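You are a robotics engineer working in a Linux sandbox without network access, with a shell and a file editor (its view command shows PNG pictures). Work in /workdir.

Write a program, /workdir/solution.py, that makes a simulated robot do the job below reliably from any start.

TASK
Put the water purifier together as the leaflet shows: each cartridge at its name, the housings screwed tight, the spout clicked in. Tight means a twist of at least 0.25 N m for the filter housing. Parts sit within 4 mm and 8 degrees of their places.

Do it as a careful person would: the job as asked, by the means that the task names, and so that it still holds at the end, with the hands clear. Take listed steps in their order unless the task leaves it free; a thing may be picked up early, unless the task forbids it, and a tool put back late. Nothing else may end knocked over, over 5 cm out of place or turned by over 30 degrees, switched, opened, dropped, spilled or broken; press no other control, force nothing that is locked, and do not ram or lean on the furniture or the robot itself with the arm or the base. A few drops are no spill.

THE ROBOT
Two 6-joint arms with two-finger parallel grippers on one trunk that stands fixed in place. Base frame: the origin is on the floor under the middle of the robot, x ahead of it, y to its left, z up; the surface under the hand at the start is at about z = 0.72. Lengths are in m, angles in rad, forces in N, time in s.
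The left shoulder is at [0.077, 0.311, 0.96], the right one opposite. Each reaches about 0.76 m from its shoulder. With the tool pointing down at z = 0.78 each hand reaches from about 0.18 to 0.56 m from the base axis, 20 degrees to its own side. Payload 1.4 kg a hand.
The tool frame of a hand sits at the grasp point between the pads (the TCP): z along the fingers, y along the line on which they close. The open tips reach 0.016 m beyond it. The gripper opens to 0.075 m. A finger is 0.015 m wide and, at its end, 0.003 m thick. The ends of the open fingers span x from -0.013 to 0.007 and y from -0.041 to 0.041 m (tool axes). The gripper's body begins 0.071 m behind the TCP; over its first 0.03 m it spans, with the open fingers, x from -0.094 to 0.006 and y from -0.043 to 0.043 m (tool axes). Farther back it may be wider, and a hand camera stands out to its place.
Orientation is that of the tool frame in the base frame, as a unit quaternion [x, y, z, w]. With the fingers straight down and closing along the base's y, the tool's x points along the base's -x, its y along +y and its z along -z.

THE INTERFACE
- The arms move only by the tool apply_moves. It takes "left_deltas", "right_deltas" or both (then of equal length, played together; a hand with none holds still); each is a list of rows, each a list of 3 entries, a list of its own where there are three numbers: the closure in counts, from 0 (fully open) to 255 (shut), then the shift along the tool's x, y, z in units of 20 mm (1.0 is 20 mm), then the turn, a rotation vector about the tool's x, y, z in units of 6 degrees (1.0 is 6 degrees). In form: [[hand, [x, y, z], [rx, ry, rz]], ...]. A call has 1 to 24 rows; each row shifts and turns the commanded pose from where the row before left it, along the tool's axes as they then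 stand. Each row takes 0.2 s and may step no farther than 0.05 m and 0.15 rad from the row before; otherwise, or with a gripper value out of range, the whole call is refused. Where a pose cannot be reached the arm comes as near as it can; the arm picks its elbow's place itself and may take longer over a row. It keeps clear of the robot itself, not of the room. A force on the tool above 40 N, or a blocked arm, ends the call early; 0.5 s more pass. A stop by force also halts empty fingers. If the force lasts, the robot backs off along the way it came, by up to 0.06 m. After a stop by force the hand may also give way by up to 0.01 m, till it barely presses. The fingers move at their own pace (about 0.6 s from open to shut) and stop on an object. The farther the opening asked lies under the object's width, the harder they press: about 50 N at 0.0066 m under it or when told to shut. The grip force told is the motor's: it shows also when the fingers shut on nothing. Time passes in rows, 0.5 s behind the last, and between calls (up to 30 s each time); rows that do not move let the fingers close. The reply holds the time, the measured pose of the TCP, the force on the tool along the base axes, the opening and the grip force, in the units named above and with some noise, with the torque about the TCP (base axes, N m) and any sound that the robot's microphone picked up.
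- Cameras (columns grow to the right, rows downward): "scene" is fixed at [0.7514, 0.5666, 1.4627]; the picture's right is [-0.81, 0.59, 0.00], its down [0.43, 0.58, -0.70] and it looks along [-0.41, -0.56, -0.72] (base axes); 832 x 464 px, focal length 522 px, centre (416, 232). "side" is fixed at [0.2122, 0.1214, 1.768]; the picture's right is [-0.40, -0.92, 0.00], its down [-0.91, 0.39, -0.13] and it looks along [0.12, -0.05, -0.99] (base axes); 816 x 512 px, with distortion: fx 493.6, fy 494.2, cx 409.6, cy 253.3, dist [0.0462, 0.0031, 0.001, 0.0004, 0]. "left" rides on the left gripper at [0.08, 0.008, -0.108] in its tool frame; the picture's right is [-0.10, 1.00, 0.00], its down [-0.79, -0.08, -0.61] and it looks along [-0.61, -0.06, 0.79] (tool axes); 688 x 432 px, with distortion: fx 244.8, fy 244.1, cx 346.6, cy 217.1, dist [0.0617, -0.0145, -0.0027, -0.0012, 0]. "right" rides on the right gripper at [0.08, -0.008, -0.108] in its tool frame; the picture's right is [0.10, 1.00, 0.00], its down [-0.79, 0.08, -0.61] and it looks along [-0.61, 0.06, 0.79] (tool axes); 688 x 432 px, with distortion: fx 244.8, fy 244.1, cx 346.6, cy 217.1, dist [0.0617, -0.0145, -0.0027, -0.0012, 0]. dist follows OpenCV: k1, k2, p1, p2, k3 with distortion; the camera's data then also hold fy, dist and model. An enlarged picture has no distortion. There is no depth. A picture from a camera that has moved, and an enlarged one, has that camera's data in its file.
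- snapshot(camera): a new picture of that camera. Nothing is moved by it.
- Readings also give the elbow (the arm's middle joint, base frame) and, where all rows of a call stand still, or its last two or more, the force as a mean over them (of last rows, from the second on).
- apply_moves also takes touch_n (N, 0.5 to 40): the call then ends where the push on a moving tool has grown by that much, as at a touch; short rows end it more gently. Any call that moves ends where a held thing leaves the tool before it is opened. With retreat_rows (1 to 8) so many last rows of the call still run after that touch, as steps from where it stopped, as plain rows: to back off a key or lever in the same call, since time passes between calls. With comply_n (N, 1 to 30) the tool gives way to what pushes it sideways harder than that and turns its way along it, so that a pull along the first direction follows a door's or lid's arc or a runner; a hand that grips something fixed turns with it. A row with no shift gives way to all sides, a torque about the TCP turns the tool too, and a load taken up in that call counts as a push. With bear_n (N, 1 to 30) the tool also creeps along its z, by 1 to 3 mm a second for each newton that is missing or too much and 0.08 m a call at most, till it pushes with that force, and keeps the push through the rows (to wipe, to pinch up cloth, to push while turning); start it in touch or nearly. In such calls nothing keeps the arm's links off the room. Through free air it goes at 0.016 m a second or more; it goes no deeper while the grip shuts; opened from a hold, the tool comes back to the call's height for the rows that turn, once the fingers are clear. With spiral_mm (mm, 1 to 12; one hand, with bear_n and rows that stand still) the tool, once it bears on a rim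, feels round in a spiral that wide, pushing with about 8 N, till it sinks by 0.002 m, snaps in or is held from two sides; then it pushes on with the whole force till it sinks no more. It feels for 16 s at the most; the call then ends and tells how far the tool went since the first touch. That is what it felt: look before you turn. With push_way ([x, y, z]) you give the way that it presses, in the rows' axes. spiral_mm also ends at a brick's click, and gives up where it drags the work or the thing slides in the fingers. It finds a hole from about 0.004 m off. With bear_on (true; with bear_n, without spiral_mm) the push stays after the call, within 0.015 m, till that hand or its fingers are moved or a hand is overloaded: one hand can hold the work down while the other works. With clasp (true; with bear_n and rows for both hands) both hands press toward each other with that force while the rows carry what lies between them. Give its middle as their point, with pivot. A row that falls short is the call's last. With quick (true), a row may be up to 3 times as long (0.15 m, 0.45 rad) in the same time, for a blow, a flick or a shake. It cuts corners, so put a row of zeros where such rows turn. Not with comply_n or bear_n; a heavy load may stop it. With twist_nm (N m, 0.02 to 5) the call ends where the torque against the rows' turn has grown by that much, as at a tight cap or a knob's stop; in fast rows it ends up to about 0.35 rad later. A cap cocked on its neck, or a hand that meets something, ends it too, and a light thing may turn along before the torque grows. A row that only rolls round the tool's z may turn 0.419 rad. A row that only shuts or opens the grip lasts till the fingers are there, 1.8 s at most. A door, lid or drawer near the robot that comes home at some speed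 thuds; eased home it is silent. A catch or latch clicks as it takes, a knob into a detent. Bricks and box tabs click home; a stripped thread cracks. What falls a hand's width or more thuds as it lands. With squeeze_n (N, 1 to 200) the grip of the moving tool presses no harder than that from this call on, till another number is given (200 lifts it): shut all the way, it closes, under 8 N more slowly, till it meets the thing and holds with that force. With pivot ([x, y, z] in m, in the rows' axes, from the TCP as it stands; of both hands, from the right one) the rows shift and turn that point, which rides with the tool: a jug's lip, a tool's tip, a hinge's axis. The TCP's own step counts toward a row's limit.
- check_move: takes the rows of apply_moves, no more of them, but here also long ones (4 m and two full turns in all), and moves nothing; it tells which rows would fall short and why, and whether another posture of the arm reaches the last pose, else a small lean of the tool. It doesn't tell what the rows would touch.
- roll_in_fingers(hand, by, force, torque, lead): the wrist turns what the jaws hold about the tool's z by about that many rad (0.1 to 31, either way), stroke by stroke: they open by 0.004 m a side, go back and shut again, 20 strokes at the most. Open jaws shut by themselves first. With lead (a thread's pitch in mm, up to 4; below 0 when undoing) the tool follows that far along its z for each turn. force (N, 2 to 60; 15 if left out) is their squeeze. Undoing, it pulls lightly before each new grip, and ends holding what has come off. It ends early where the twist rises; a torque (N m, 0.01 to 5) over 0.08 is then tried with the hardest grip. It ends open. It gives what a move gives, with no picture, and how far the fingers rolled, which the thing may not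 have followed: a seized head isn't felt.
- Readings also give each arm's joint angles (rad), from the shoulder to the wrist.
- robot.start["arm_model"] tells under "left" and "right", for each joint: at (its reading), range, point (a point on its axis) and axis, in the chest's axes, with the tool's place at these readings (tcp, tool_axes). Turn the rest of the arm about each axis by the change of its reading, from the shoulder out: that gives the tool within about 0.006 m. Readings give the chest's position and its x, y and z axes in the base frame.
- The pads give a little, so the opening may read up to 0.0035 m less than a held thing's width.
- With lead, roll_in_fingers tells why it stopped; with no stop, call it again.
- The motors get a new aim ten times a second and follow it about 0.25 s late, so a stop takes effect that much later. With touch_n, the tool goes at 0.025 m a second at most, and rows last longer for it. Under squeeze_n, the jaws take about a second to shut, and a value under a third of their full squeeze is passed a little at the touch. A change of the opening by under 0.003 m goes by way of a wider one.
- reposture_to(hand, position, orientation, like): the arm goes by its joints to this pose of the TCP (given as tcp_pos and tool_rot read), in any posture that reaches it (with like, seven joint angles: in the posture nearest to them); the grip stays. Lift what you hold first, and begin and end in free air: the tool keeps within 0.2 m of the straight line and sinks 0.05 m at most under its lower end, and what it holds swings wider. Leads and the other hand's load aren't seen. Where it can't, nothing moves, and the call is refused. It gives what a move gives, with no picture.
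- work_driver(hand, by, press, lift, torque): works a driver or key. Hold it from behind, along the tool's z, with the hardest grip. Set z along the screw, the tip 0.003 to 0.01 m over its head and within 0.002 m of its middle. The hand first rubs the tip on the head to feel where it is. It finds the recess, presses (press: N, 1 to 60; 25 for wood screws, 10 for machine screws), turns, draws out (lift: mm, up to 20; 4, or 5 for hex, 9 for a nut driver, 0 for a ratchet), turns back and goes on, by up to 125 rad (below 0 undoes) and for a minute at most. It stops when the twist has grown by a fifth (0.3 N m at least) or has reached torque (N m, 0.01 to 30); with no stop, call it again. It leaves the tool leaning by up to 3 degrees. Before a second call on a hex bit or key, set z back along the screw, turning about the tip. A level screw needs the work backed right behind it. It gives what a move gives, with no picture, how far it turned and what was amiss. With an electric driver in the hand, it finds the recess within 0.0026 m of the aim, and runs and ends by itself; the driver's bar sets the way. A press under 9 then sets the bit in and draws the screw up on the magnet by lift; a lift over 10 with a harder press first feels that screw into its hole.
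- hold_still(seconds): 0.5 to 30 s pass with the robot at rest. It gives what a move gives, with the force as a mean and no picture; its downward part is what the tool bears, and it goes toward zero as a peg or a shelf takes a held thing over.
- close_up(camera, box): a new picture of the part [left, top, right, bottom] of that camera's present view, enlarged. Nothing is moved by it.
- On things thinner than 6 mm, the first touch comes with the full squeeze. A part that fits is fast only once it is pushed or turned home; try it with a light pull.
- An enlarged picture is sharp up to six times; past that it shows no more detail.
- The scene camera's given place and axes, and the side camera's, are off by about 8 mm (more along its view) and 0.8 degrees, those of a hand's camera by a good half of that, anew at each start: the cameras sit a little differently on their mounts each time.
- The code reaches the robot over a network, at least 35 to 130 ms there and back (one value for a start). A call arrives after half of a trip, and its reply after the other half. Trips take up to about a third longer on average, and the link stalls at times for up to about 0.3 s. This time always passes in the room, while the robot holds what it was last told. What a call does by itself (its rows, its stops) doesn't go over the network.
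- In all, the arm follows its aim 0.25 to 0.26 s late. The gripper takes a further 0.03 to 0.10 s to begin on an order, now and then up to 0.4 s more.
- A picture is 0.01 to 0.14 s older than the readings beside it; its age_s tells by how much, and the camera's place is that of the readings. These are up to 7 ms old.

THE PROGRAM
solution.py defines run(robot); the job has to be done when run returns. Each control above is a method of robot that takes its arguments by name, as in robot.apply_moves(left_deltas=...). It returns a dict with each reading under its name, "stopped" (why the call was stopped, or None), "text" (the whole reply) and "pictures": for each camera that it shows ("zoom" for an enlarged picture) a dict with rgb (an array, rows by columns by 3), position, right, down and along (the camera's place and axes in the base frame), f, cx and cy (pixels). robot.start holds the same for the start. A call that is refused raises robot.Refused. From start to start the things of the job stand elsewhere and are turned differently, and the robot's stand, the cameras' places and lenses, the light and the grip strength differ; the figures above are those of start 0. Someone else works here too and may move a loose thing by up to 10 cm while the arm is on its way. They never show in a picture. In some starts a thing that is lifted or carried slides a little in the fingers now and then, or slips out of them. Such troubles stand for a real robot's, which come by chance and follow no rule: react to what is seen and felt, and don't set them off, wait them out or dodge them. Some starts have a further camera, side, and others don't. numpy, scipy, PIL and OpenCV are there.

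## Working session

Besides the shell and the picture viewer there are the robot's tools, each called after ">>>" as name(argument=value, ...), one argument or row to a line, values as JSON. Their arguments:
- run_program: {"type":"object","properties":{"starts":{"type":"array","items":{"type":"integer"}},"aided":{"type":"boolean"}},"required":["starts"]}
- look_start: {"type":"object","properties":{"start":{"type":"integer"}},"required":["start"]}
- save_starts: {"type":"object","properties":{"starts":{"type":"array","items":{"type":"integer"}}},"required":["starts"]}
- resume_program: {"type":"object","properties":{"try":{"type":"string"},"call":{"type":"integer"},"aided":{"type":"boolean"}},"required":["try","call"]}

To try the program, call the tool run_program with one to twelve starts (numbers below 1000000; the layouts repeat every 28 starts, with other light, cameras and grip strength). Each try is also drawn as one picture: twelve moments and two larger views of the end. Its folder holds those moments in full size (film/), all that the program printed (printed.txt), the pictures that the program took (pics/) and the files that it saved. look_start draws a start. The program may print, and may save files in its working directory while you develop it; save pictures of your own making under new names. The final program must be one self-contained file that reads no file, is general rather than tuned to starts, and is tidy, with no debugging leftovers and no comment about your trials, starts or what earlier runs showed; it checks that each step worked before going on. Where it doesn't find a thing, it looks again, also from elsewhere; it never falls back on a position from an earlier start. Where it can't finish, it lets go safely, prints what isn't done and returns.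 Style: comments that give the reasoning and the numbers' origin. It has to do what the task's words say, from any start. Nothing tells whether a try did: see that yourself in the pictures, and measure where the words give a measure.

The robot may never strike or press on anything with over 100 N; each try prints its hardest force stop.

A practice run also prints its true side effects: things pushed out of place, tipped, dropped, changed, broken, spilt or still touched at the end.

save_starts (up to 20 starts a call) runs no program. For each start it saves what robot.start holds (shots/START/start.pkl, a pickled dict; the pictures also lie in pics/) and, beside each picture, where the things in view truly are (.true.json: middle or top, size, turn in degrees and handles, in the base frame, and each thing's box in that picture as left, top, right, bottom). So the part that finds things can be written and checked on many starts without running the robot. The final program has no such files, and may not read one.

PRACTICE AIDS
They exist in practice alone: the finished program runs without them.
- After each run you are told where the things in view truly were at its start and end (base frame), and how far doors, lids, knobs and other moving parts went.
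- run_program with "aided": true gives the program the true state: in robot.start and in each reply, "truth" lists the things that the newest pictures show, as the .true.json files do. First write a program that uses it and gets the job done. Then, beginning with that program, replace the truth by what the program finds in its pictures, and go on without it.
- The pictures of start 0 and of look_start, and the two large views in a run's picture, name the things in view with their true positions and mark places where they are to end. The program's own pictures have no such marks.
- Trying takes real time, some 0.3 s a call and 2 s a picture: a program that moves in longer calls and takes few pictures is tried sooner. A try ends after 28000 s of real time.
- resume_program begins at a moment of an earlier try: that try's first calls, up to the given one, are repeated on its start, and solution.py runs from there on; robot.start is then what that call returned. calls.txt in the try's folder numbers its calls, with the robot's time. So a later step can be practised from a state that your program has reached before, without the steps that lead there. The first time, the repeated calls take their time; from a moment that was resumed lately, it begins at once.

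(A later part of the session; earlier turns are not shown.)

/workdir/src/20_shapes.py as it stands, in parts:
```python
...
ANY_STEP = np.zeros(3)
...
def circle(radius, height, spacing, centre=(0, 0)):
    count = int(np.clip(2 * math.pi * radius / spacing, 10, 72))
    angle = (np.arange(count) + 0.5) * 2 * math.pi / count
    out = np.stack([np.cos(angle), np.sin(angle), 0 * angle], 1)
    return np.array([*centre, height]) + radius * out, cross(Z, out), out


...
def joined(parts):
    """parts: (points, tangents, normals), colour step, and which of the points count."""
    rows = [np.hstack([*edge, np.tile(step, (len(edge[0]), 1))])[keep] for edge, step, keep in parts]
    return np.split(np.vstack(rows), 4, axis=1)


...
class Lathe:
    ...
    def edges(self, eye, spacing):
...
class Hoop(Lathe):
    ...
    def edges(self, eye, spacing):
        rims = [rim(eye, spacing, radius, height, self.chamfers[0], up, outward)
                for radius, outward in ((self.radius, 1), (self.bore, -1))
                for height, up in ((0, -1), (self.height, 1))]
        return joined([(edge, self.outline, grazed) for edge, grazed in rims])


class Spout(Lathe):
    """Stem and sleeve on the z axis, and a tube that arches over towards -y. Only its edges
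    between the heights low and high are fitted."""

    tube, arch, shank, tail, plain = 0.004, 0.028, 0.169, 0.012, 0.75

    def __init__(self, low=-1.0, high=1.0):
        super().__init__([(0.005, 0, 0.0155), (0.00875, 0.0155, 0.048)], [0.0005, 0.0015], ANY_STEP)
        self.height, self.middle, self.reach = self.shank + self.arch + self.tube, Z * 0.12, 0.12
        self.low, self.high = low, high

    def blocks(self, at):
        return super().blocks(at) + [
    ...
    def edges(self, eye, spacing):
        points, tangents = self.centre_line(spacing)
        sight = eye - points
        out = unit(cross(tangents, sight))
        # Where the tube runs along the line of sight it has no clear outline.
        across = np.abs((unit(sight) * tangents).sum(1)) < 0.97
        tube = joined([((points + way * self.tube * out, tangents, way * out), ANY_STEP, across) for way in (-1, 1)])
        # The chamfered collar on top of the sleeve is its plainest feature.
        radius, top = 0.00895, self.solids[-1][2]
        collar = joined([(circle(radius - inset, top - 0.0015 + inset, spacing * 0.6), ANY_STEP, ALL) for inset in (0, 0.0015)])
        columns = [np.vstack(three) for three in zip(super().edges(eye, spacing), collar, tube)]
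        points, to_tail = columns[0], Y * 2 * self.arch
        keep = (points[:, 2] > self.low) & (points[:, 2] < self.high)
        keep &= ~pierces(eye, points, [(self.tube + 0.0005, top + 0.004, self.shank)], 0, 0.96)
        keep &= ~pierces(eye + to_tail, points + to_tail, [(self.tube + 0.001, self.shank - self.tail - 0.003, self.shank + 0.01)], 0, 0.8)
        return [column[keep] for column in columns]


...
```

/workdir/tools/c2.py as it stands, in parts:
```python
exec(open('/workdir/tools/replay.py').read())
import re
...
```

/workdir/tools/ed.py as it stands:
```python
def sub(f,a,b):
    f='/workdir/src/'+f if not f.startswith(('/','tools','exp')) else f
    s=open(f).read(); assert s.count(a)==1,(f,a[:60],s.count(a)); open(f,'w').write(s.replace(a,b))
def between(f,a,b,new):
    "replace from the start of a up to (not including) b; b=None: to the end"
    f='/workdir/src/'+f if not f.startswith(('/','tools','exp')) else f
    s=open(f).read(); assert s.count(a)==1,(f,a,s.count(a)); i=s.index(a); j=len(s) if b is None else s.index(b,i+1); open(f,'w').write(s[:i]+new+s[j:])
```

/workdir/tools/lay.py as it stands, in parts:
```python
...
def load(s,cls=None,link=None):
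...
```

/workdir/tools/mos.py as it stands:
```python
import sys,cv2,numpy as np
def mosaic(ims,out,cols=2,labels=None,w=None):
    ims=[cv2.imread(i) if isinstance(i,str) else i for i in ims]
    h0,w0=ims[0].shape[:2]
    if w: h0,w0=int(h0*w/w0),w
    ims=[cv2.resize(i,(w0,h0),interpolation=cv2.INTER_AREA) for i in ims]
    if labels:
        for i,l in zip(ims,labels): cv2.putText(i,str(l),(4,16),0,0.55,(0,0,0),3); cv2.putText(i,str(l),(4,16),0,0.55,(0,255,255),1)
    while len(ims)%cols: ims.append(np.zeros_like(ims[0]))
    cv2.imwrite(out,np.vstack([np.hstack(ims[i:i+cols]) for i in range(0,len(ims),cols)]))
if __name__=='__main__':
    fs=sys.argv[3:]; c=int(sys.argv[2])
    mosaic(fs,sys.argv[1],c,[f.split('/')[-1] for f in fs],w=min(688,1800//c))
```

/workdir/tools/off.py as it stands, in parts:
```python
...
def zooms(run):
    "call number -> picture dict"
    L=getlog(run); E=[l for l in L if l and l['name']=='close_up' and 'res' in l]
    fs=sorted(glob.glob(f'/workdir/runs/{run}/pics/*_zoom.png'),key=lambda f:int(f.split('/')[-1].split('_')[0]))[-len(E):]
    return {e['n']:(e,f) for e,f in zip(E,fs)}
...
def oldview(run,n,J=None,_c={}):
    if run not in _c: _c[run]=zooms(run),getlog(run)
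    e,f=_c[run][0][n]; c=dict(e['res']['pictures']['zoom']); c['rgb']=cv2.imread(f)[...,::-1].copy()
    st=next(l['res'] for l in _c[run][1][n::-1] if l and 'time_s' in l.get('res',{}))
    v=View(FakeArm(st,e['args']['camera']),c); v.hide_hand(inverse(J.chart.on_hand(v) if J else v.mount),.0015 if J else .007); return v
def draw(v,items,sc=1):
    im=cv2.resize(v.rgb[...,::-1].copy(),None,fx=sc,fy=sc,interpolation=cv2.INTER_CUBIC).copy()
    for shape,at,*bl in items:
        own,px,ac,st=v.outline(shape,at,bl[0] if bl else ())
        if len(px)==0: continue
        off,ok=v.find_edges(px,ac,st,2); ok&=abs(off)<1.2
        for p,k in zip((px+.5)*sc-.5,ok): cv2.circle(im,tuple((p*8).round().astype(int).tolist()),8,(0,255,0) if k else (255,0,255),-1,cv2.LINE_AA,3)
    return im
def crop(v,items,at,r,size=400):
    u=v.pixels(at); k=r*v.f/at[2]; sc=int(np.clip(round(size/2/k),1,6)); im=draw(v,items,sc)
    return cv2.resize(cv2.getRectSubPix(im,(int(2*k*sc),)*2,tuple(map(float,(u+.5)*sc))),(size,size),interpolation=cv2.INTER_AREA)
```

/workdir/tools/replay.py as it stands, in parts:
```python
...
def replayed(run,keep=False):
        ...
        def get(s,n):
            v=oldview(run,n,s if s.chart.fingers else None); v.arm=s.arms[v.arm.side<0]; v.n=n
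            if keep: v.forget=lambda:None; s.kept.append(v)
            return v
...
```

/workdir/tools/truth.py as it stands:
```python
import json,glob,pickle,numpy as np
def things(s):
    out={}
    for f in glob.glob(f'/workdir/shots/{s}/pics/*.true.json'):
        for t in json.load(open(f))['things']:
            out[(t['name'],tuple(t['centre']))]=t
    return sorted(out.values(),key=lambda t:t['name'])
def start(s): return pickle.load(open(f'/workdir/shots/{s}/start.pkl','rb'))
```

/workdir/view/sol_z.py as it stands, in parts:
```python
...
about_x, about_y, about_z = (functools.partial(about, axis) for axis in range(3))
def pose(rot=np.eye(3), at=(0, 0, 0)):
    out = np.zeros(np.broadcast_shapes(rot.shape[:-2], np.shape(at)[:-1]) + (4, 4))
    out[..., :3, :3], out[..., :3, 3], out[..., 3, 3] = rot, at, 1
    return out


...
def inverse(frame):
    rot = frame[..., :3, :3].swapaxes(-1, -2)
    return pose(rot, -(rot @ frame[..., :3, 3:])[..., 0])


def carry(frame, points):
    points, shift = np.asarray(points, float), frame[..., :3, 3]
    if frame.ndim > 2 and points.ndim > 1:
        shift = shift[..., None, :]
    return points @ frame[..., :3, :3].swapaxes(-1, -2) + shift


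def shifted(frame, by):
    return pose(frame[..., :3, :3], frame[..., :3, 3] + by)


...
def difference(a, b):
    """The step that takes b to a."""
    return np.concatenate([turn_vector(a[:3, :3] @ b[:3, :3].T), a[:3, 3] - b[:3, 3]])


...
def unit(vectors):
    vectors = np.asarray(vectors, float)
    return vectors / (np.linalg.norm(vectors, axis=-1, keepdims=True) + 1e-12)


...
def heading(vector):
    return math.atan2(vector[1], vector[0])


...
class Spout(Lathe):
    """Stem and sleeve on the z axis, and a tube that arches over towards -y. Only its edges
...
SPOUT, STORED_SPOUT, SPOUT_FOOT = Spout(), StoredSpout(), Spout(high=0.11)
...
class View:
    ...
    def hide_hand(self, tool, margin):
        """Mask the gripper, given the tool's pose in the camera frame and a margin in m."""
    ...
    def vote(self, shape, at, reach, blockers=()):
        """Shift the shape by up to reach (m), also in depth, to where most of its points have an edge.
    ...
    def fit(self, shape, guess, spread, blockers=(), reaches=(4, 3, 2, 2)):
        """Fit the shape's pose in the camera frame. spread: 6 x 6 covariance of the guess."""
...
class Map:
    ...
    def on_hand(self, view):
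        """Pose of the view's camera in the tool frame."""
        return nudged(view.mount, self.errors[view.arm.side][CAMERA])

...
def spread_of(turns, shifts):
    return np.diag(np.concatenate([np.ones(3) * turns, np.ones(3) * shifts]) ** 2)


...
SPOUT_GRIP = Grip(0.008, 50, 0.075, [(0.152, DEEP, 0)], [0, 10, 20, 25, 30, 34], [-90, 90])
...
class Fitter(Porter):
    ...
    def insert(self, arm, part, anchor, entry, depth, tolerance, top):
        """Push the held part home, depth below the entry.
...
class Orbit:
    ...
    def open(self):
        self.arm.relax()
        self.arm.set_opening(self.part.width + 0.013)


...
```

```bash
cd /workdir; export OMP_NUM_THREADS=1; cat tools/replay.py; grep -n "def on_hand" -A8 src/40_map.py; ls view/*.pkl | head -40; ls runs | tail -30 | tr '\n' ' '; for r in 16 22 23 25; do grep -h "PLAN spout\|BLOCK" runs/035_start$r/notes.txt; done
```

```text
"offline survey on the recorded pictures of a run; aimed looks are served from the recorded ones"
exec(open('/workdir/tools/off.py').read())
import time,resource
LINES=[]
def note(*a,**k):
    if a[0] in ('candidate','leaflet','examine','PEER'): LINES.append(' '.join(map(_fmt,a)))
def start_of(run): return int(run.split('start')[1])
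def replayed(run,keep=False):
    Zs=zooms(run); ns=sorted(Zs); wide=[n for n in ns if Zs[n][0]['args']['box'][2]-Zs[n][0]['args']['box'][0]>600]; near=[n for n in ns if n not in wide]
    st=pickle.load(open('/workdir/shots/0/start.pkl','rb')); st=dict(st); st.update({k:v for k,v in getlog(run)[0]['res'].items() if k!='pictures'})
    for h in SIDE: st['pictures'][h].update(getlog(run)[0]['res']['pictures'][h])
    class S(Job):
        def park(s,arm): pass
        def get(s,n):
            v=oldview(run,n,s if s.chart.fingers else None); v.arm=s.arms[v.arm.side<0]; v.n=n
            if keep: v.forget=lambda:None; s.kept.append(v)
            return v
        def tour(s):
            k=s.tours%(len(wide)//12); s.tours+=1
            if s.tours>1: note('PEER','tour')
            return [s.get(n) for n in wide[12*k:12*k+12]]
        def peer(s,points,earlier=()):
            best=(0,wide[0])
            for n in near:
                if n in [getattr(v,'n') for v in earlier]: continue
                v=s.get(n); u=v.pixels(carry(inverse(s.chart.camera(v)),points)); sc=v.shows(u).mean()**3*v.f
                if keep: s.kept.pop()
                best=max(best,(sc,n))
            note('PEER',best); return s.get(best[1])
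    J=S(Link(types.SimpleNamespace(start=st,log=[]))); J.kept=[]; J.survey(); return J
def judge(J,s):
    T=things(s%28); out=[]
    b=[t for t in T if 'base' in t['name']][0]; G=J.base.mark.pose@inverse(upright(*b['centre'][:2],TABLE,np.radians(b['yaw'])))
    for p in J.parts:
        if not p.mark: out.append(p.name[:4]+':MISSING'); continue
        at=inverse(G)@p.mark.pose; sp=p is J.spout; c=carry(at,p.shape.middle if not sp else [0,-.0235,.1])
        t=min([t for t in T if p.name in t['name'] and 'board' not in t['name']],key=lambda t:length(c-t['centre']))
        d=(c-t['centre'])*1e3; dt=np.degrees(np.arccos(min(1,at[2,2])))-t['tilt']
        w=length(d)>15 or abs(dt)>10
        out.append('%s:%d/%d/%d%s'%(p.name[:4],length(d[:2]),d[2],dt,'!!' if w else '')+(' yaw%d'%np.degrees(wrapped(heading(at[:3,0])-np.radians(t['yaw']))) if sp else ''))
    return ' '.join(out)
61:    def on_hand(self, view):
62-        """Pose of the view's camera in the tool frame."""
63-        return nudged(view.mount, self.errors[view.arm.side][CAMERA])
64-
65-    def camera(self, view):
66-        if view not in self.cameras:
67-            self.cameras[view] = self.tool(view.arm.side, view.q, view.play) @ self.on_hand(view)
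68-        return self.cameras[view]
69-
view/E1.pkl
view/E2.pkl
view/V.pkl
view/V2.pkl
view/bodyD.pkl
view/cal_011_start0.pkl
view/cal_011_start1.pkl
view/cal_011_start10.pkl
view/cal_011_start11.pkl
view/cal_011_start2.pkl
view/cal_011_start3.pkl
view/cal_011_start4.pkl
view/cal_011_start5.pkl
view/cal_011_start6.pkl
view/cal_011_start7.pkl
view/cal_011_start8.pkl
view/cal_011_start9.pkl
view/h2.pkl
view/lagD.pkl
view/lay_0.pkl
view/lay_1.pkl
view/lay_10.pkl
view/lay_11.pkl
view/lay_13.pkl
view/lay_14.pkl
view/lay_15.pkl
view/lay_16.pkl
view/lay_17.pkl
view/lay_18.pkl
view/lay_19.pkl
view/lay_2.pkl
view/lay_20.pkl
view/lay_21.pkl
view/lay_22.pkl
view/lay_23.pkl
view/lay_24.pkl
view/lay_25.pkl
view/lay_3.pkl
view/lay_30.pkl
view/lay_35.pkl
032_start41 032_start56 032_start57 032_start60 032_start61 032_start67 032_start68 032_start91 033_start38 033_start60 033_start62 033_start64 033_start65 033_start66 034_start60 034_start62 034_start64 034_start66 035_start14 035_start15 035_start16 035_start17 035_start18 035_start19 035_start20 035_start21 035_start22 035_start23 035_start24 035_start25 651 PLAN spout 8.567 right 34 True [ 0.542 -0.03   0.752] 0 1 0
664 BLOCK stayed 0.385 came 0.4228 [-1.  -0.2 -3.4]
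656 PLAN spout 1.113 right 25 True [ 0.422 -0.242  0.752] 0 1 0
668 BLOCK stayed 0.809 came 0.2518 [ 0.6 -0.3 -3. ]
715 PLAN spout 1.034 right 25 True [ 0.477 -0.185  0.752] 0 1 0
728 BLOCK stayed 0.05075 came 0.07104 [ 0.8 -0.9 -3.2]
886 PLAN spout 7.264 right 34 True [ 0.622 -0.174  0.752] 0 1 0
901 BLOCK stayed -0.09613 came 0.06446 [-0.1  0.1 -4. ]
```

```bash
cd /workdir; export OMP_NUM_THREADS=1; python3 - <<'E'
import sys; sys.path.insert(0,'tools')
from ed import *
sub('20_shapes.py','''        columns = [np.vstack(three) for three in zip(super().edges(eye, spacing), collar, tube)]
''','''        end = circle(self.tube, self.shank - self.tail, spacing * 0.3, (0, -2 * self.arch))
        mouth = joined([(end, ANY_STEP, ((eye - end[0]) * end[2]).sum(1) > 0)])
        columns = [np.vstack(some) for some in zip(super().edges(eye, spacing), collar, tube, mouth)]
''')
E
cat > tools/sw.py <<'E'
exec(open('/workdir/tools/replay.py').read())
cases={'035_start19':([813,814,818,819,828],25),'035_start24':([932,933,940,958,951,983],25),'035_start22':([671,672],25),'035_start23':([731,732],25),'035_start16':([673,674],34),'035_start25':([904,905],34)}
if not os.path.exists('view/sw.pkl'):
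    D={}
    for run in cases:
        J=replayed(run); D[run]={}
        for n in cases[run][0]:
            v=J.get(n); D[run][n]=J.chart.on_hand(v)
    pickle.dump(D,open('view/sw.pkl','wb'))
E
time python3 tools/sw.py
```

```text
Traceback (most recent call last):
  File "/workdir/tools/sw.py", line 8, in <module>
    v=J.get(n); D[run][n]=J.chart.on_hand(v)
  File "<string>", line 15, in get
  File "<string>", line 23, in oldview
KeyError: 673

real	1m26.335s
user	1m25.674s
sys	0m0.888s
```

```bash
cd /workdir; export OMP_NUM_THREADS=1; for r in 16 22 23 25; do grep -h -A6 "BLOCK" runs/035_start$r/notes.txt | grep "observe base\|held"; done; cat > tools/sw.py <<'E'
exec(open('/workdir/tools/replay.py').read())
cases={'035_start19':(808,830,25),'035_start24':(927,990,25),'035_start22':(668,680,25),'035_start23':(728,750,25),'035_start16':(664,690,34),'035_start25':(901,920,34)}
D={}
for run,(a,b,lean) in cases.items():
    J=replayed(run); D[run]=lean,{}
    for n in zooms(run):
        if a<=n<=b: v=J.get(n); D[run][1][n]=J.chart.on_hand(v)
pickle.dump(D,open('view/sw.pkl','wb'))
print({r:list(d[1]) for r,d in D.items()})
E
time python3 tools/sw.py
```

```text
667 observe base None
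670 observe base (0.85 47)
671 observe base (1 41)
672 held spout (0.84 218 1.2 [-1.6 -2.   2.2 -1.5  0.3  0.8])
677 held spout (0.82 210 1.2 [ 1.3 -0.4 -1.4  0.3 -0.1 -0.8])
731 observe base (0.82 36)
732 held spout (0.78 204 3 [ 6.  13.2 -6.2  0.2 -5.3 -0.2])
736 held spout (0.78 205 3 [-1.8  0.5  2.3 -0.   0.4 -0.5])
904 observe base (1 30)
905 held spout (0.79 214 1.1 [  0.2 -12.   -0.7  -1.6   0.1   0.1])
{'035_start19': [808, 810, 813, 814, 818, 819, 823, 824, 828, 829], '035_start24': [927, 929, 932, 933, 940, 951, 954, 958, 969, 972, 983, 986, 990], '035_start22': [668, 671, 672, 677, 680], '035_start23': [728, 731, 732, 736, 745, 749], '035_start16': [664, 667, 670, 674, 683, 690], '035_start25': [901, 904, 905, 914]}
real	1m39.433s
user	1m39.358s
sys	0m1.072s
```

```bash
cd /workdir; export OMP_NUM_THREADS=1; cat > tools/sw2.py <<'E'
exec(open('/workdir/tools/off.py').read())
import time
D=pickle.load(open('view/sw.pkl','rb'))
G=SPOUT_GRIP; pad=G.pad
def slipped(nom,slide,angle,twist=0): return pose(about_y(angle),pad)@shifted(nom,-pad)@pose(about_z(twist),-Z*slide)
def params(nom,at):
    off=inverse(nom)@at; d=difference(at,nom)
    p=carry(inverse(at),pad); return 'pivot %.0f twist %.0f slide %.1f across %.1f %.1f'%(np.degrees(d[1]),np.degrees(heading((inverse(slipped(nom,0,d[1]))@at)[:3,0])),p[2]*1e3-152,p[1]*1e3,p[0]*1e3)
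def search(v,on_hand,nom):
    C=[]
    for slide in np.arange(-0.005,0.036,0.005):
        for angle in np.arange(-0.55,0.3,0.025):
            at=inverse(on_hand)@slipped(nom,slide,angle)
            at,s=v.slide(SPOUT_FOOT,at,0.004,(),4)
            best=max((v.slide(TAIL,at@pose(about_z(t)),0.0005,(),1)[1],t) for t in np.arange(-.16,.17,.02))
            C.append((s+best[0],s,best[0],slide,angle,at@pose(about_z(best[1]))))
    C.sort(key=lambda c:-c[0]); return C
TAIL=Spout(low=0.14)
ims=[]
for run,ns in (('035_start19',[810,813,814]),('035_start24',[932,933,940]),('035_start22',[671]),('035_start23',[731]),('035_start25',[904])):
    lean,O=D[run]
    for n in ns:
        v=oldview(run,n); v.hide_hand(inverse(O[n]),.0015)
        k=[i for i in range(len(G.holds)) if abs(np.degrees(G.leans[i])-lean)<1 and G.holds[i,1,0]<=0][0]; nom=inverse(G.holds[k])
        t=time.time(); C=search(v,O[n],nom); print(run,n,round(time.time()-t,1))
        F=[]
        for c in C[:6]:
            f=v.fit(SPOUT,c[-1],spread_of(0.05,0.003)); F.append(f)
            print('   %.2f %.2f %.2f s%.0f a%.0f'%(*c[:3],c[3]*1e3,np.degrees(c[4])),'-> %.2f %d'%(f.support,f.count),params(nom,O[n]@f.pose))
        f=max(F,key=lambda f:f.support); cv2.imwrite('view/s%d.png'%n,draw(v,[(SPOUT,f.pose)])); ims.append('view/s%d.png'%n)
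os.system('python3 tools/mos.py view/a.png 3 '+' '.join(ims))
E
time python3 tools/sw2.py
```

```text
035_start19 810 5.1
   2.00 1.00 1.00 s-5 a-24 -> 0.85 80 pivot -24 twist 3 slide -3.9 across -0.8 3.7
   1.99 1.00 0.99 s-5 a-26 -> 0.81 77 pivot -26 twist 4 slide -2.6 across 0.3 5.0
   1.99 1.00 0.99 s0 a-26 -> 0.80 75 pivot -26 twist 4 slide 1.3 across -0.9 5.0
   1.98 1.00 0.98 s-5 a-27 -> 0.80 70 pivot -27 twist 4 slide -2.5 across 0.6 4.7
   1.96 0.97 1.00 s5 a-24 -> 0.82 99 pivot -24 twist 2 slide 6.0 across -0.7 3.0
   1.96 0.98 0.98 s-5 a-23 -> 0.85 86 pivot -23 twist 3 slide -4.5 across -0.8 3.6
035_start19 813 4.6
   1.88 0.90 0.98 s25 a-13 -> 0.75 97 pivot -13 twist 2 slide 25.0 across -2.5 1.7
   1.86 0.96 0.90 s35 a-19 -> 0.66 117 pivot -19 twist -0 slide 34.3 across 1.7 2.5
   1.86 0.90 0.96 s30 a-13 -> 0.67 85 pivot -13 twist 1 slide 28.7 across -2.8 1.2
   1.85 0.88 0.97 s20 a-13 -> 0.65 86 pivot -13 twist 1 slide 20.3 across 0.3 1.4
   1.85 0.87 0.98 s15 a-11 -> 0.70 101 pivot -11 twist -0 slide 12.5 across -1.3 -0.1
   1.84 0.97 0.87 s35 a-17 -> 0.73 122 pivot -17 twist -1 slide 34.8 across -0.7 1.8
035_start19 814 5.3
   1.93 0.95 0.97 s0 a-16 -> 0.71 127 pivot -16 twist 5 slide 0.9 across -1.2 4.6
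   1.92 0.95 0.97 s20 a-20 -> 0.64 82 pivot -20 twist 4 slide 20.5 across 0.0 3.8
   1.92 0.93 0.99 s5 a-16 -> 0.65 93 pivot -15 twist 4 slide 4.4 across 0.5 3.7
   1.91 0.94 0.97 s15 a-19 -> 0.65 75 pivot -19 twist 4 slide 15.1 across 0.1 3.9
   1.91 0.94 0.97 s20 a-16 -> 0.63 89 pivot -16 twist 4 slide 21.8 across -0.5 3.9
   1.91 0.93 0.98 s5 a-17 -> 0.69 92 pivot -17 twist 5 slide 7.1 across -1.9 4.3
035_start24 932 4.4
   1.74 0.81 0.94 s35 a3 -> 0.64 149 pivot 3 twist -6 slide 41.7 across -0.5 0.0
   1.74 0.79 0.95 s30 a-14 -> 0.77 166 pivot -14 twist -6 slide 28.5 across -2.7 0.3
   1.73 0.81 0.92 s35 a-16 -> 0.70 155 pivot -16 twist -8 slide 33.9 across -2.1 0.3
   1.72 0.81 0.91 s25 a-14 -> 0.70 151 pivot -14 twist -6 slide 23.5 across -1.1 0.1
   1.71 0.80 0.91 s30 a-16 -> 0.73 159 pivot -15 twist -7 slide 28.9 across -0.6 -0.0
   1.71 0.76 0.95 s0 a16 -> 0.64 109 pivot 17 twist -2 slide 4.0 across -2.7 -3.0
035_start24 933 5.4
   1.85 0.87 0.97 s5 a14 -> 0.55 162 pivot 15 twist -9 slide 6.9 across -2.0 -3.1
   1.79 0.86 0.93 s25 a11 -> 0.45 141 pivot 11 twist -8 slide 23.3 across -0.4 -3.7
   1.77 0.86 0.90 s5 a16 -> 0.51 147 pivot 17 twist -5 slide 6.3 across -4.3 -2.8
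   1.77 0.84 0.93 s25 a9 -> 0.48 161 pivot 8 twist -8 slide 25.0 across -0.2 -4.1
   1.76 0.89 0.88 s15 a14 -> 0.55 165 pivot 14 twist -6 slide 13.9 across 0.3 -3.5
   1.75 0.85 0.91 s10 a14 -> 0.51 152 pivot 14 twist -9 slide 10.2 across -0.1 -3.7
035_start24 940 5.4
   1.84 0.86 0.98 s25 a-14 -> 0.52 180 pivot -14 twist -6 slide 23.6 across -1.9 0.2
   1.82 0.84 0.98 s20 a-14 -> 0.55 190 pivot -14 twist -6 slide 21.4 across -1.1 0.4
   1.80 0.80 1.00 s10 a-16 -> 0.43 130 pivot -16 twist -1 slide 11.1 across 1.3 3.5
   1.80 0.82 0.98 s20 a-13 -> 0.58 194 pivot -13 twist -3 slide 18.9 across -3.2 2.1
   1.80 0.80 0.99 s-5 a-10 -> 0.47 146 pivot -10 twist -6 slide -6.2 across 0.4 3.4
   1.79 0.83 0.96 s15 a-16 -> 0.48 139 pivot -16 twist -2 slide 16.2 across -1.0 3.2
035_start22 671 4.8
   1.86 0.87 0.99 s0 a0 -> 0.82 148 pivot 0 twist -0 slide 0.5 across -2.7 -1.1
   1.86 0.87 0.99 s15 a14 -> 0.58 107 pivot 14 twist -2 slide 12.2 across -1.3 -2.6
   1.86 0.86 1.00 s5 a16 -> 0.46 83 pivot 15 twist -2 slide 6.0 across 1.3 -3.3
   1.85 0.85 1.00 s-5 a3 -> 0.73 149 pivot 2 twist -1 slide -5.9 across -1.3 -1.0
   1.85 0.86 0.99 s10 a16 -> 0.53 108 pivot 14 twist -2 slide 4.2 across 4.9 -1.9
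   1.85 0.86 1.00 s-5 a0 -> 0.77 137 pivot 0 twist -0 slide -1.6 across -1.5 -1.3
035_start23 731 4.8
   1.92 0.94 0.98 s0 a0 -> 0.76 152 pivot -0 twist 4 slide 4.9 across 0.6 1.3
   1.89 0.90 0.99 s10 a0 -> 0.76 166 pivot -1 twist -1 slide 5.2 across 0.8 0.9
   1.88 0.89 0.99 s20 a14 -> 0.59 115 pivot 14 twist -3 slide 18.8 across -2.5 -1.5
   1.88 0.92 0.96 s5 a0 -> 0.77 169 pivot 0 twist 0 slide 5.7 across -0.9 1.0
   1.88 0.90 0.98 s15 a13 -> 0.53 107 pivot 13 twist -2 slide 15.8 across -0.2 -1.8
   1.87 0.91 0.96 s30 a11 -> 0.49 93 pivot 11 twist 1 slide 24.0 across 3.2 0.4
035_start25 904 4.8
   1.88 0.88 1.00 s5 a-1 -> 0.79 146 pivot -1 twist 2 slide 1.9 across -0.4 -0.9
   1.88 0.88 1.00 s-5 a3 -> 0.82 156 pivot 2 twist 1 slide -5.9 across 0.2 -0.6
   1.87 0.87 1.00 s-5 a1 -> 0.72 140 pivot 1 twist 2 slide -5.8 across -1.2 -0.6
   1.87 0.87 1.00 s0 a1 -> 0.88 164 pivot 1 twist -1 slide -2.8 across -1.1 -0.5
   1.87 0.91 0.96 s20 a14 -> 0.61 88 pivot 14 twist -0 slide 17.8 across -1.3 -1.7
   1.86 0.95 0.92 s30 a16 -> 0.65 70 pivot 15 twist -4 slide 27.2 across 2.5 -3.6
real	0m45.992s
user	0m45.907s
sys	0m0.063s
```

View /workdir/view/a.png

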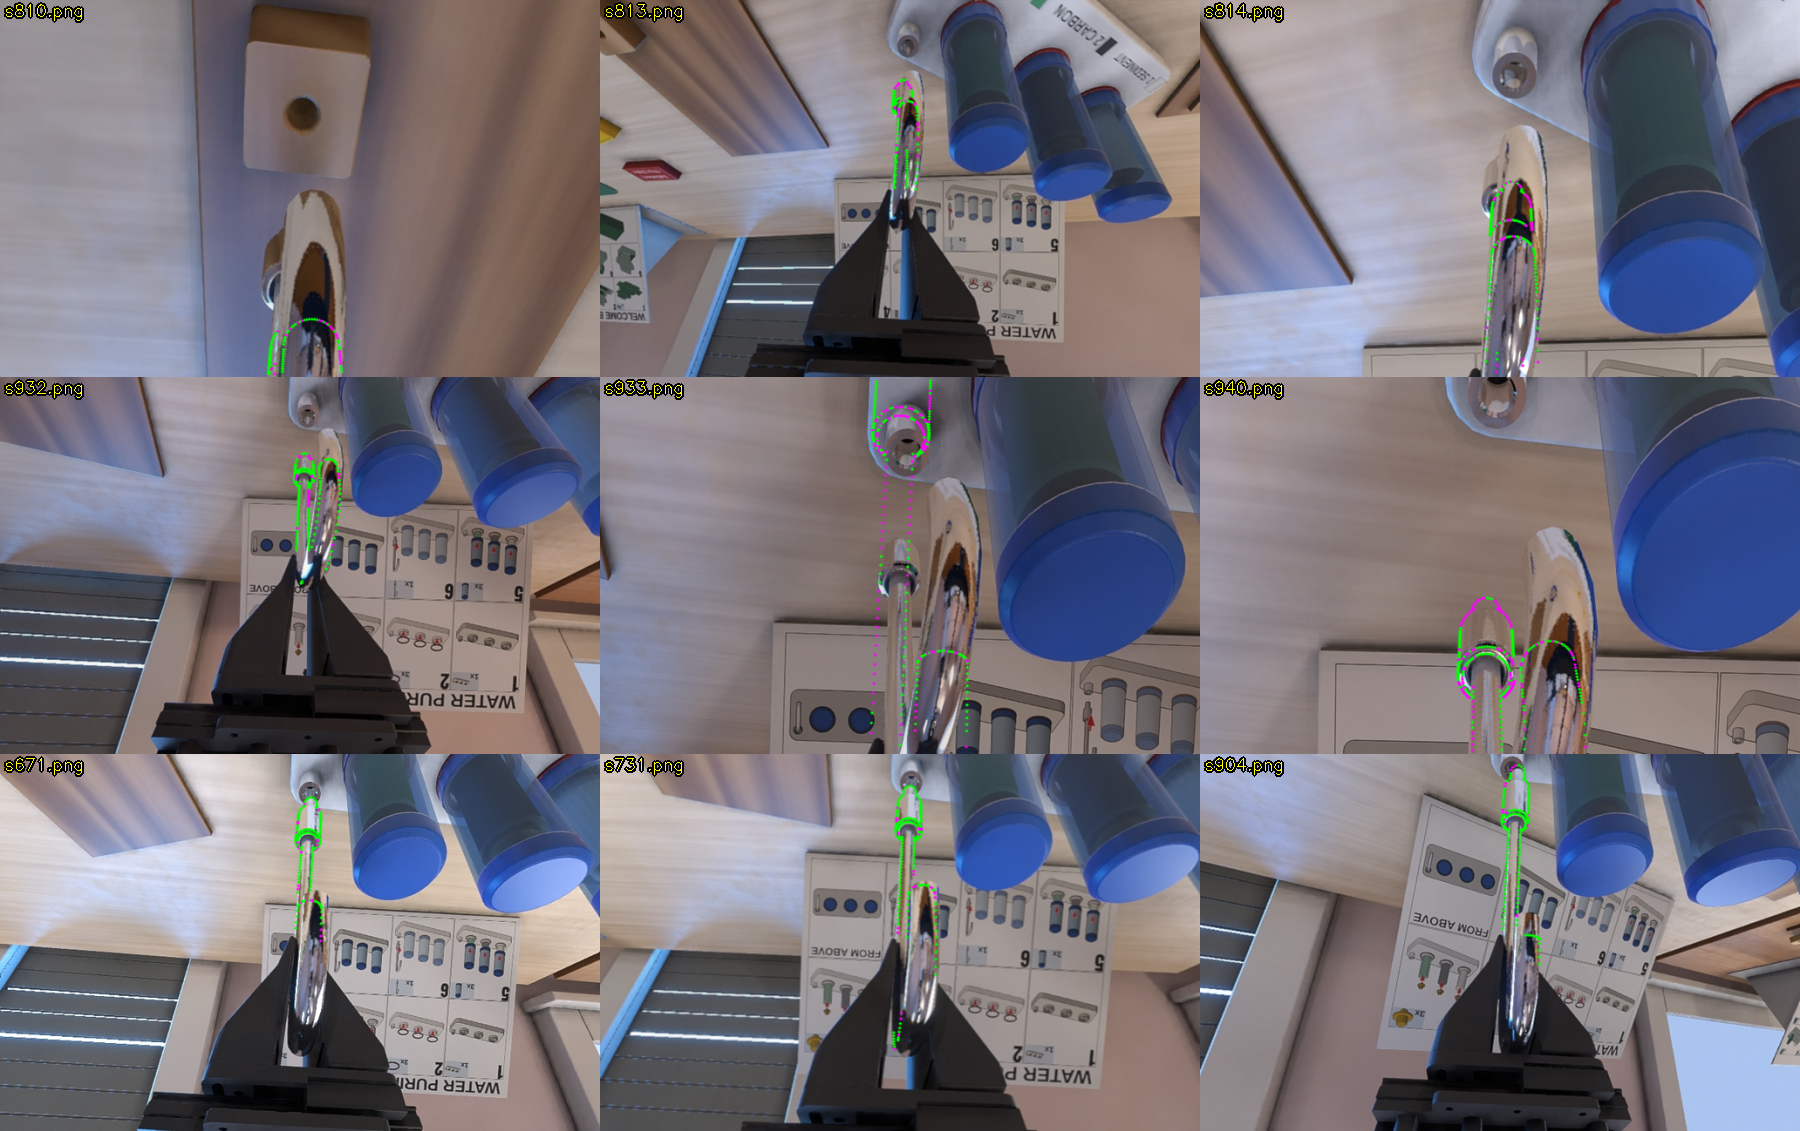

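```bash
cd /workdir; export OMP_NUM_THREADS=1; cat > tools/sw3.py <<'E'
exec(open('/workdir/tools/off.py').read())
ims=[]
for run in ('035_start16','035_start22','035_start23','035_start25','035_start19','035_start24'):
    F=[f for f in pickle.load(open(f'runs/{run}/fits.pkl','rb')) if 'observe spout (0.' in f[1] and float(f[1].split('(')[1].split()[0])>0.78]
    def side(f):
        e=unit(inverse(f[2])[:3,3]-Z*0.16); return abs(e[0])
    F.sort(key=side,reverse=True)
    for f in F[:1]:
        v=oldview(run,f[0]); print(run,f[1],side(f))
        cv2.imwrite('view/s%d.png'%len(ims),crop(v,[(SPOUT,f[2])],carry(f[2],[0,-.028,.165]),.055,560)); ims.append('view/s%d.png'%len(ims))
os.system('python3 tools/mos.py view/a.png 3 '+' '.join(ims))
E
python3 tools/sw3.py
```

```text
035_start16 20 observe spout (0.85 150) 0.5639800206737162
035_start22 20 observe spout (0.9 113) 0.758751702659163
035_start23 317 observe spout (0.82 105) 0.8214390689955232
035_start25 20 observe spout (0.94 100) 0.7929563427936759
035_start19 34 observe spout (0.79 122) 0.7497824047999843
035_start24 22 observe spout (0.89 90) 0.8259562583866331
```

View /workdir/view/a.png

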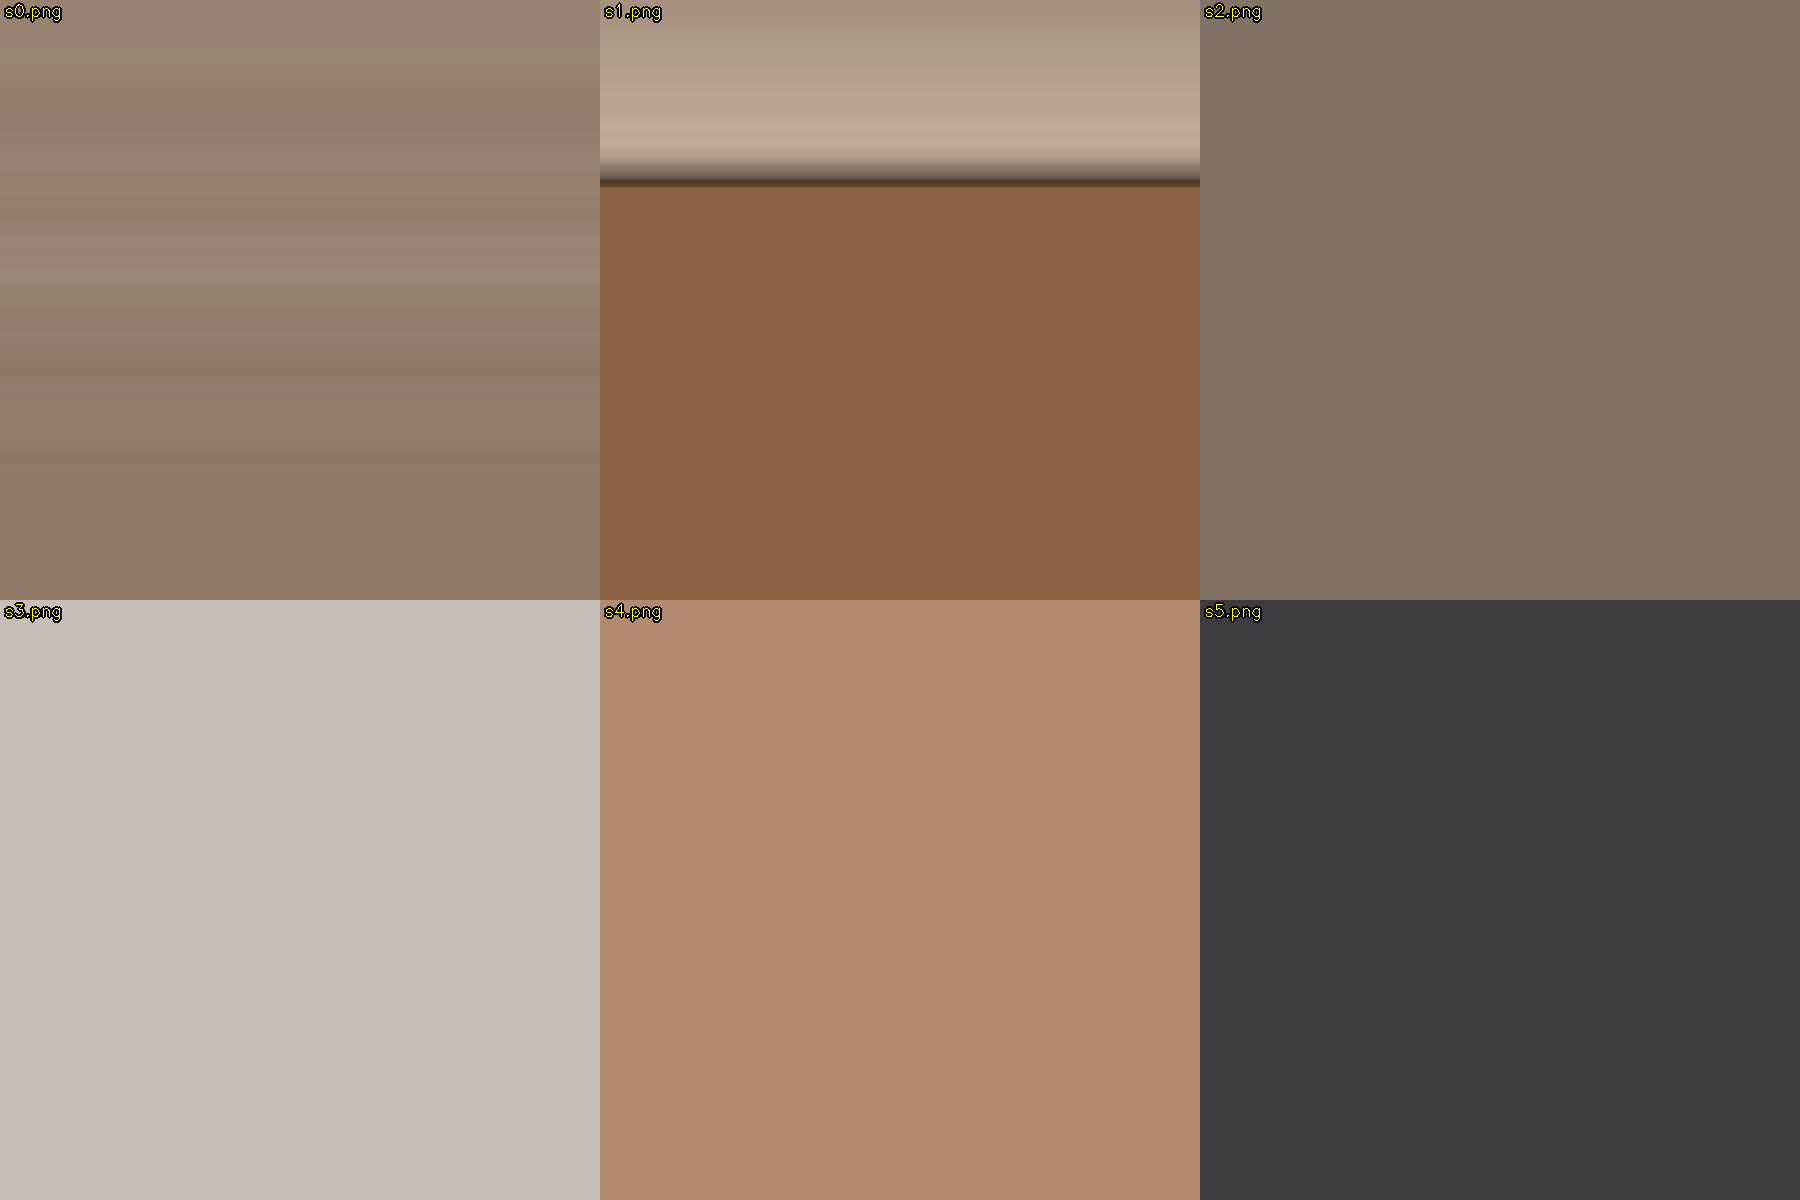

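```bash
cd /workdir; export OMP_NUM_THREADS=1; sed -i "s/if 'observe spout (0.' in f\[1\]/if f[0]>600 and 'observe spout (0.' in f[1]/; s/,'035_start19','035_start24')/)/; s/,560))/,400))/" tools/sw3.py; sed -i "s#view/a.png 3#view/a.png 4#" tools/sw3.py; python3 tools/sw3.py
```

```text
035_start16 699 observe spout (0.81 217) 0.20840456892368106
035_start22 693 observe spout (0.87 249) 0.3814860503199045
035_start23 797 observe spout (0.8 227) 0.23196823759677188
035_start25 937 observe spout (0.79 220) 0.18925595417001792
```

View /workdir/view/a.png

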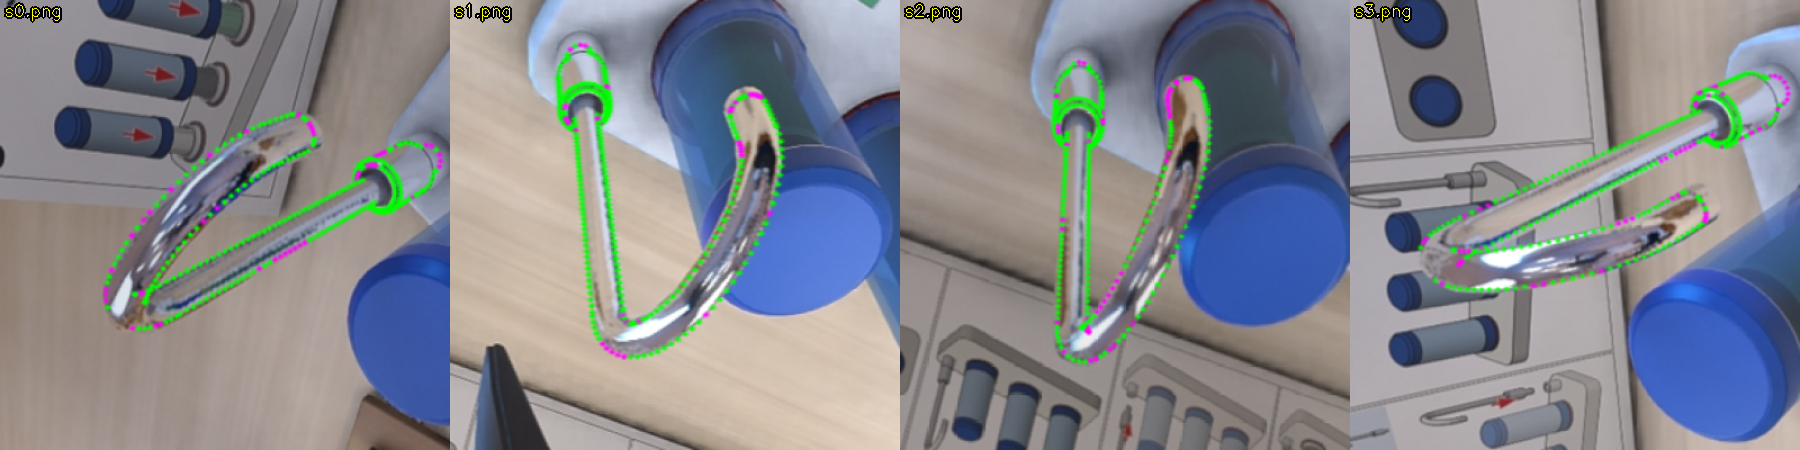

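```bash
cd /workdir; export OMP_NUM_THREADS=1; sed -i 's/tube, arch, shank, tail, plain = 0.004, 0.028, 0.169, 0.012, 0.75/tube, arch, shank, tail, plain = 0.004, 0.028, 0.169, 0.015, 0.75/' src/20_shapes.py; cat > tools/sw2.py <<'E'
exec(open('/workdir/tools/off.py').read())
import time
D=pickle.load(open('view/sw.pkl','rb'))
G=SPOUT_GRIP; pad=G.pad
def params(nom,at):
    off=inverse(nom)@at
    p=carry(inverse(at),pad); return 'pivot %.0f twist %.0f slide %.1f across %.1f %.1f foot %s'%(np.degrees(-off[1,2]),np.degrees(-off[0,1]),p[2]*1e3-152,p[1]*1e3,p[0]*1e3,(at[:3,3]*1e3).round())
def merit(f): return f.count*(2.5-1.5/f.support) if f and f.count else -1e3
def search(v,on_hand,nom):
    F=[]; pinch=carry(inverse(nom),pad)
    for slide,angle,twist in itertools.product(np.arange(0,0.046,0.0075),np.arange(-0.09,0.46,0.03),(-.1,0,.1)):
        at=inverse(on_hand)@nom@pose(about_x(angle),pinch)@pose(about_z(twist),-pinch-Z*slide)
        F.append(v.fit(SPOUT,v.vote(SPOUT,at,0.003),spread_of(0.04,0.003),(),(4,2)))
    F.sort(key=merit,reverse=True); return F
ims=[]
R=(('035_start19',[813,814,828]),('035_start24',[932,933,983]),('035_start22',[671]),('035_start23',[731]),('035_start25',[904]))
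for run,ns in R:
    lean,O=D[run]
    for n in ns:
        v=oldview(run,n); v.hide_hand(inverse(O[n]),.0015)
        k=[i for i in range(len(G.holds)) if abs(np.degrees(G.leans[i])-lean)<1 and G.holds[i,1,0]<=0][0]; nom=inverse(G.holds[k])
        t=time.time(); F=search(v,O[n],nom); print(run,n,round(time.time()-t,1))
        for f in F[:4]: print('   %.0f %.2f %d'%(merit(f),f.support,f.count),params(nom,O[n]@f.pose))
        f=F[0]; cv2.imwrite('view/s%d.png'%n,draw(v,[(SPOUT,f.pose)])); ims.append('view/s%d.png'%n)
os.system('python3 tools/mos.py view/a.png 3 '+' '.join(ims))
E
time python3 tools/sw2.py
```

```text
035_start19 813 2.4
   75 0.77 135 pivot 17 twist -0 slide 46.5 across 0.8 0.3 foot [ 22.  -1. 196.]
   59 0.75 119 pivot 18 twist 1 slide 34.6 across 1.5 1.0 foot [ 18.   3. 184.]
   55 0.73 126 pivot 20 twist -1 slide 35.3 across 1.1 1.3 foot [ 12.   3. 186.]
   55 0.74 118 pivot 19 twist -0 slide 28.6 across 2.6 1.0 foot [ 17.   3. 178.]
035_start19 814 4.3
   64 0.71 169 pivot 17 twist 0 slide 37.4 across 0.2 1.4 foot [ 22.   1. 187.]
   64 0.71 163 pivot 12 twist 0 slide 15.5 across 0.6 0.7 foot [ 34.   0. 162.]
   60 0.70 160 pivot 15 twist 0 slide 35.7 across -2.1 -0.1 foot [ 25.  -0. 184.]
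   55 0.69 172 pivot 17 twist 0 slide 44.0 across -0.4 -0.1 foot [ 22.  -1. 193.]
035_start19 828 2.4
   52 0.71 139 pivot -4 twist 1 slide 39.7 across 0.4 1.1 foot [ 88.   0. 167.]
   50 0.73 115 pivot 9 twist 0 slide 44.9 across 0.2 1.0 foot [ 52.   3. 188.]
   37 0.68 125 pivot 19 twist -1 slide 45.1 across 0.4 1.3 foot [ 17.   3. 195.]
   36 0.70 104 pivot 10 twist 0 slide 36.8 across 0.7 1.3 foot [ 44.   2. 182.]
035_start24 932 2.4
   90 0.76 174 pivot 19 twist -6 slide 39.0 across -1.5 1.1 foot [ 15.   1. 189.]
   71 0.74 154 pivot 20 twist 4 slide 47.3 across 0.9 0.9 foot [ 11.   2. 198.]
   69 0.72 162 pivot 15 twist -6 slide 29.0 across 0.4 0.1 foot [ 27.   2. 177.]
   68 0.73 155 pivot 25 twist -7 slide 43.9 across 0.1 0.9 foot [ -6.   2. 195.]
035_start24 933 4.6
   77 0.69 246 pivot 15 twist -6 slide 28.8 across -1.0 0.2 foot [ 25.   1. 177.]
   72 0.70 201 pivot 17 twist -0 slide 35.2 across 0.8 0.3 foot [ 23.   1. 184.]
   70 0.69 208 pivot 17 twist -0 slide 42.7 across -1.5 0.6 foot [ 21.   1. 192.]
   66 0.67 248 pivot 17 twist -6 slide 43.8 across -1.7 0.8 foot [ 21.   1. 193.]
035_start24 983 2.6
   -11 0.53 34 pivot 17 twist 6 slide -0.8 across -0.8 -0.1 foot [ 16.  -1. 149.]
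   -22 0.55 97 pivot -5 twist 5 slide 44.9 across 1.5 -1.6 foot [ 96.  -1. 168.]
   -22 0.45 27 pivot 15 twist 5 slide -0.0 across 0.1 -0.3 foot [ 21.  -1. 149.]
   -31 0.52 86 pivot 0 twist 5 slide 36.3 across 2.6 -1.6 foot [ 78.  -0. 169.]
035_start22 671 2.5
   108 0.80 171 pivot 2 twist -1 slide 3.3 across -0.9 0.1 foot [ 57.   0. 142.]
   94 0.81 145 pivot -0 twist 5 slide 1.9 across -3.3 -1.2 foot [ 59.   1. 140.]
   80 0.76 155 pivot 0 twist 0 slide 0.8 across -2.1 0.2 foot [ 58.   0. 138.]
   68 0.75 136 pivot 2 twist 4 slide 3.1 across -0.6 -1.5 foot [ 57.   1. 142.]
035_start23 731 2.7
   73 0.73 160 pivot 2 twist -0 slide 5.8 across 2.6 0.7 foot [ 61.   1. 143.]
   73 0.73 163 pivot -2 twist 0 slide 1.7 across -1.6 1.0 foot [ 64.   0. 137.]
   68 0.72 161 pivot 0 twist -0 slide 5.1 across 2.2 0.8 foot [ 64.   1. 141.]
   67 0.75 136 pivot 0 twist 6 slide 4.9 across 0.3 0.4 foot [ 62.   1. 141.]
035_start25 904 2.6
   132 0.86 176 pivot -0 twist -6 slide -1.0 across -1.1 -0.3 foot [ 80.   0. 125.]
   127 0.86 169 pivot -0 twist -0 slide -0.4 across -1.6 -0.3 foot [ 80.   0. 125.]
   118 0.83 169 pivot 2 twist -1 slide 0.7 across 1.3 -0.6 foot [ 78.   0. 128.]
   104 0.83 152 pivot 0 twist 5 slide -1.2 across -0.1 -0.4 foot [ 80.   0. 125.]
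real	0m27.601s
user	0m27.445s
sys	0m0.120s
```

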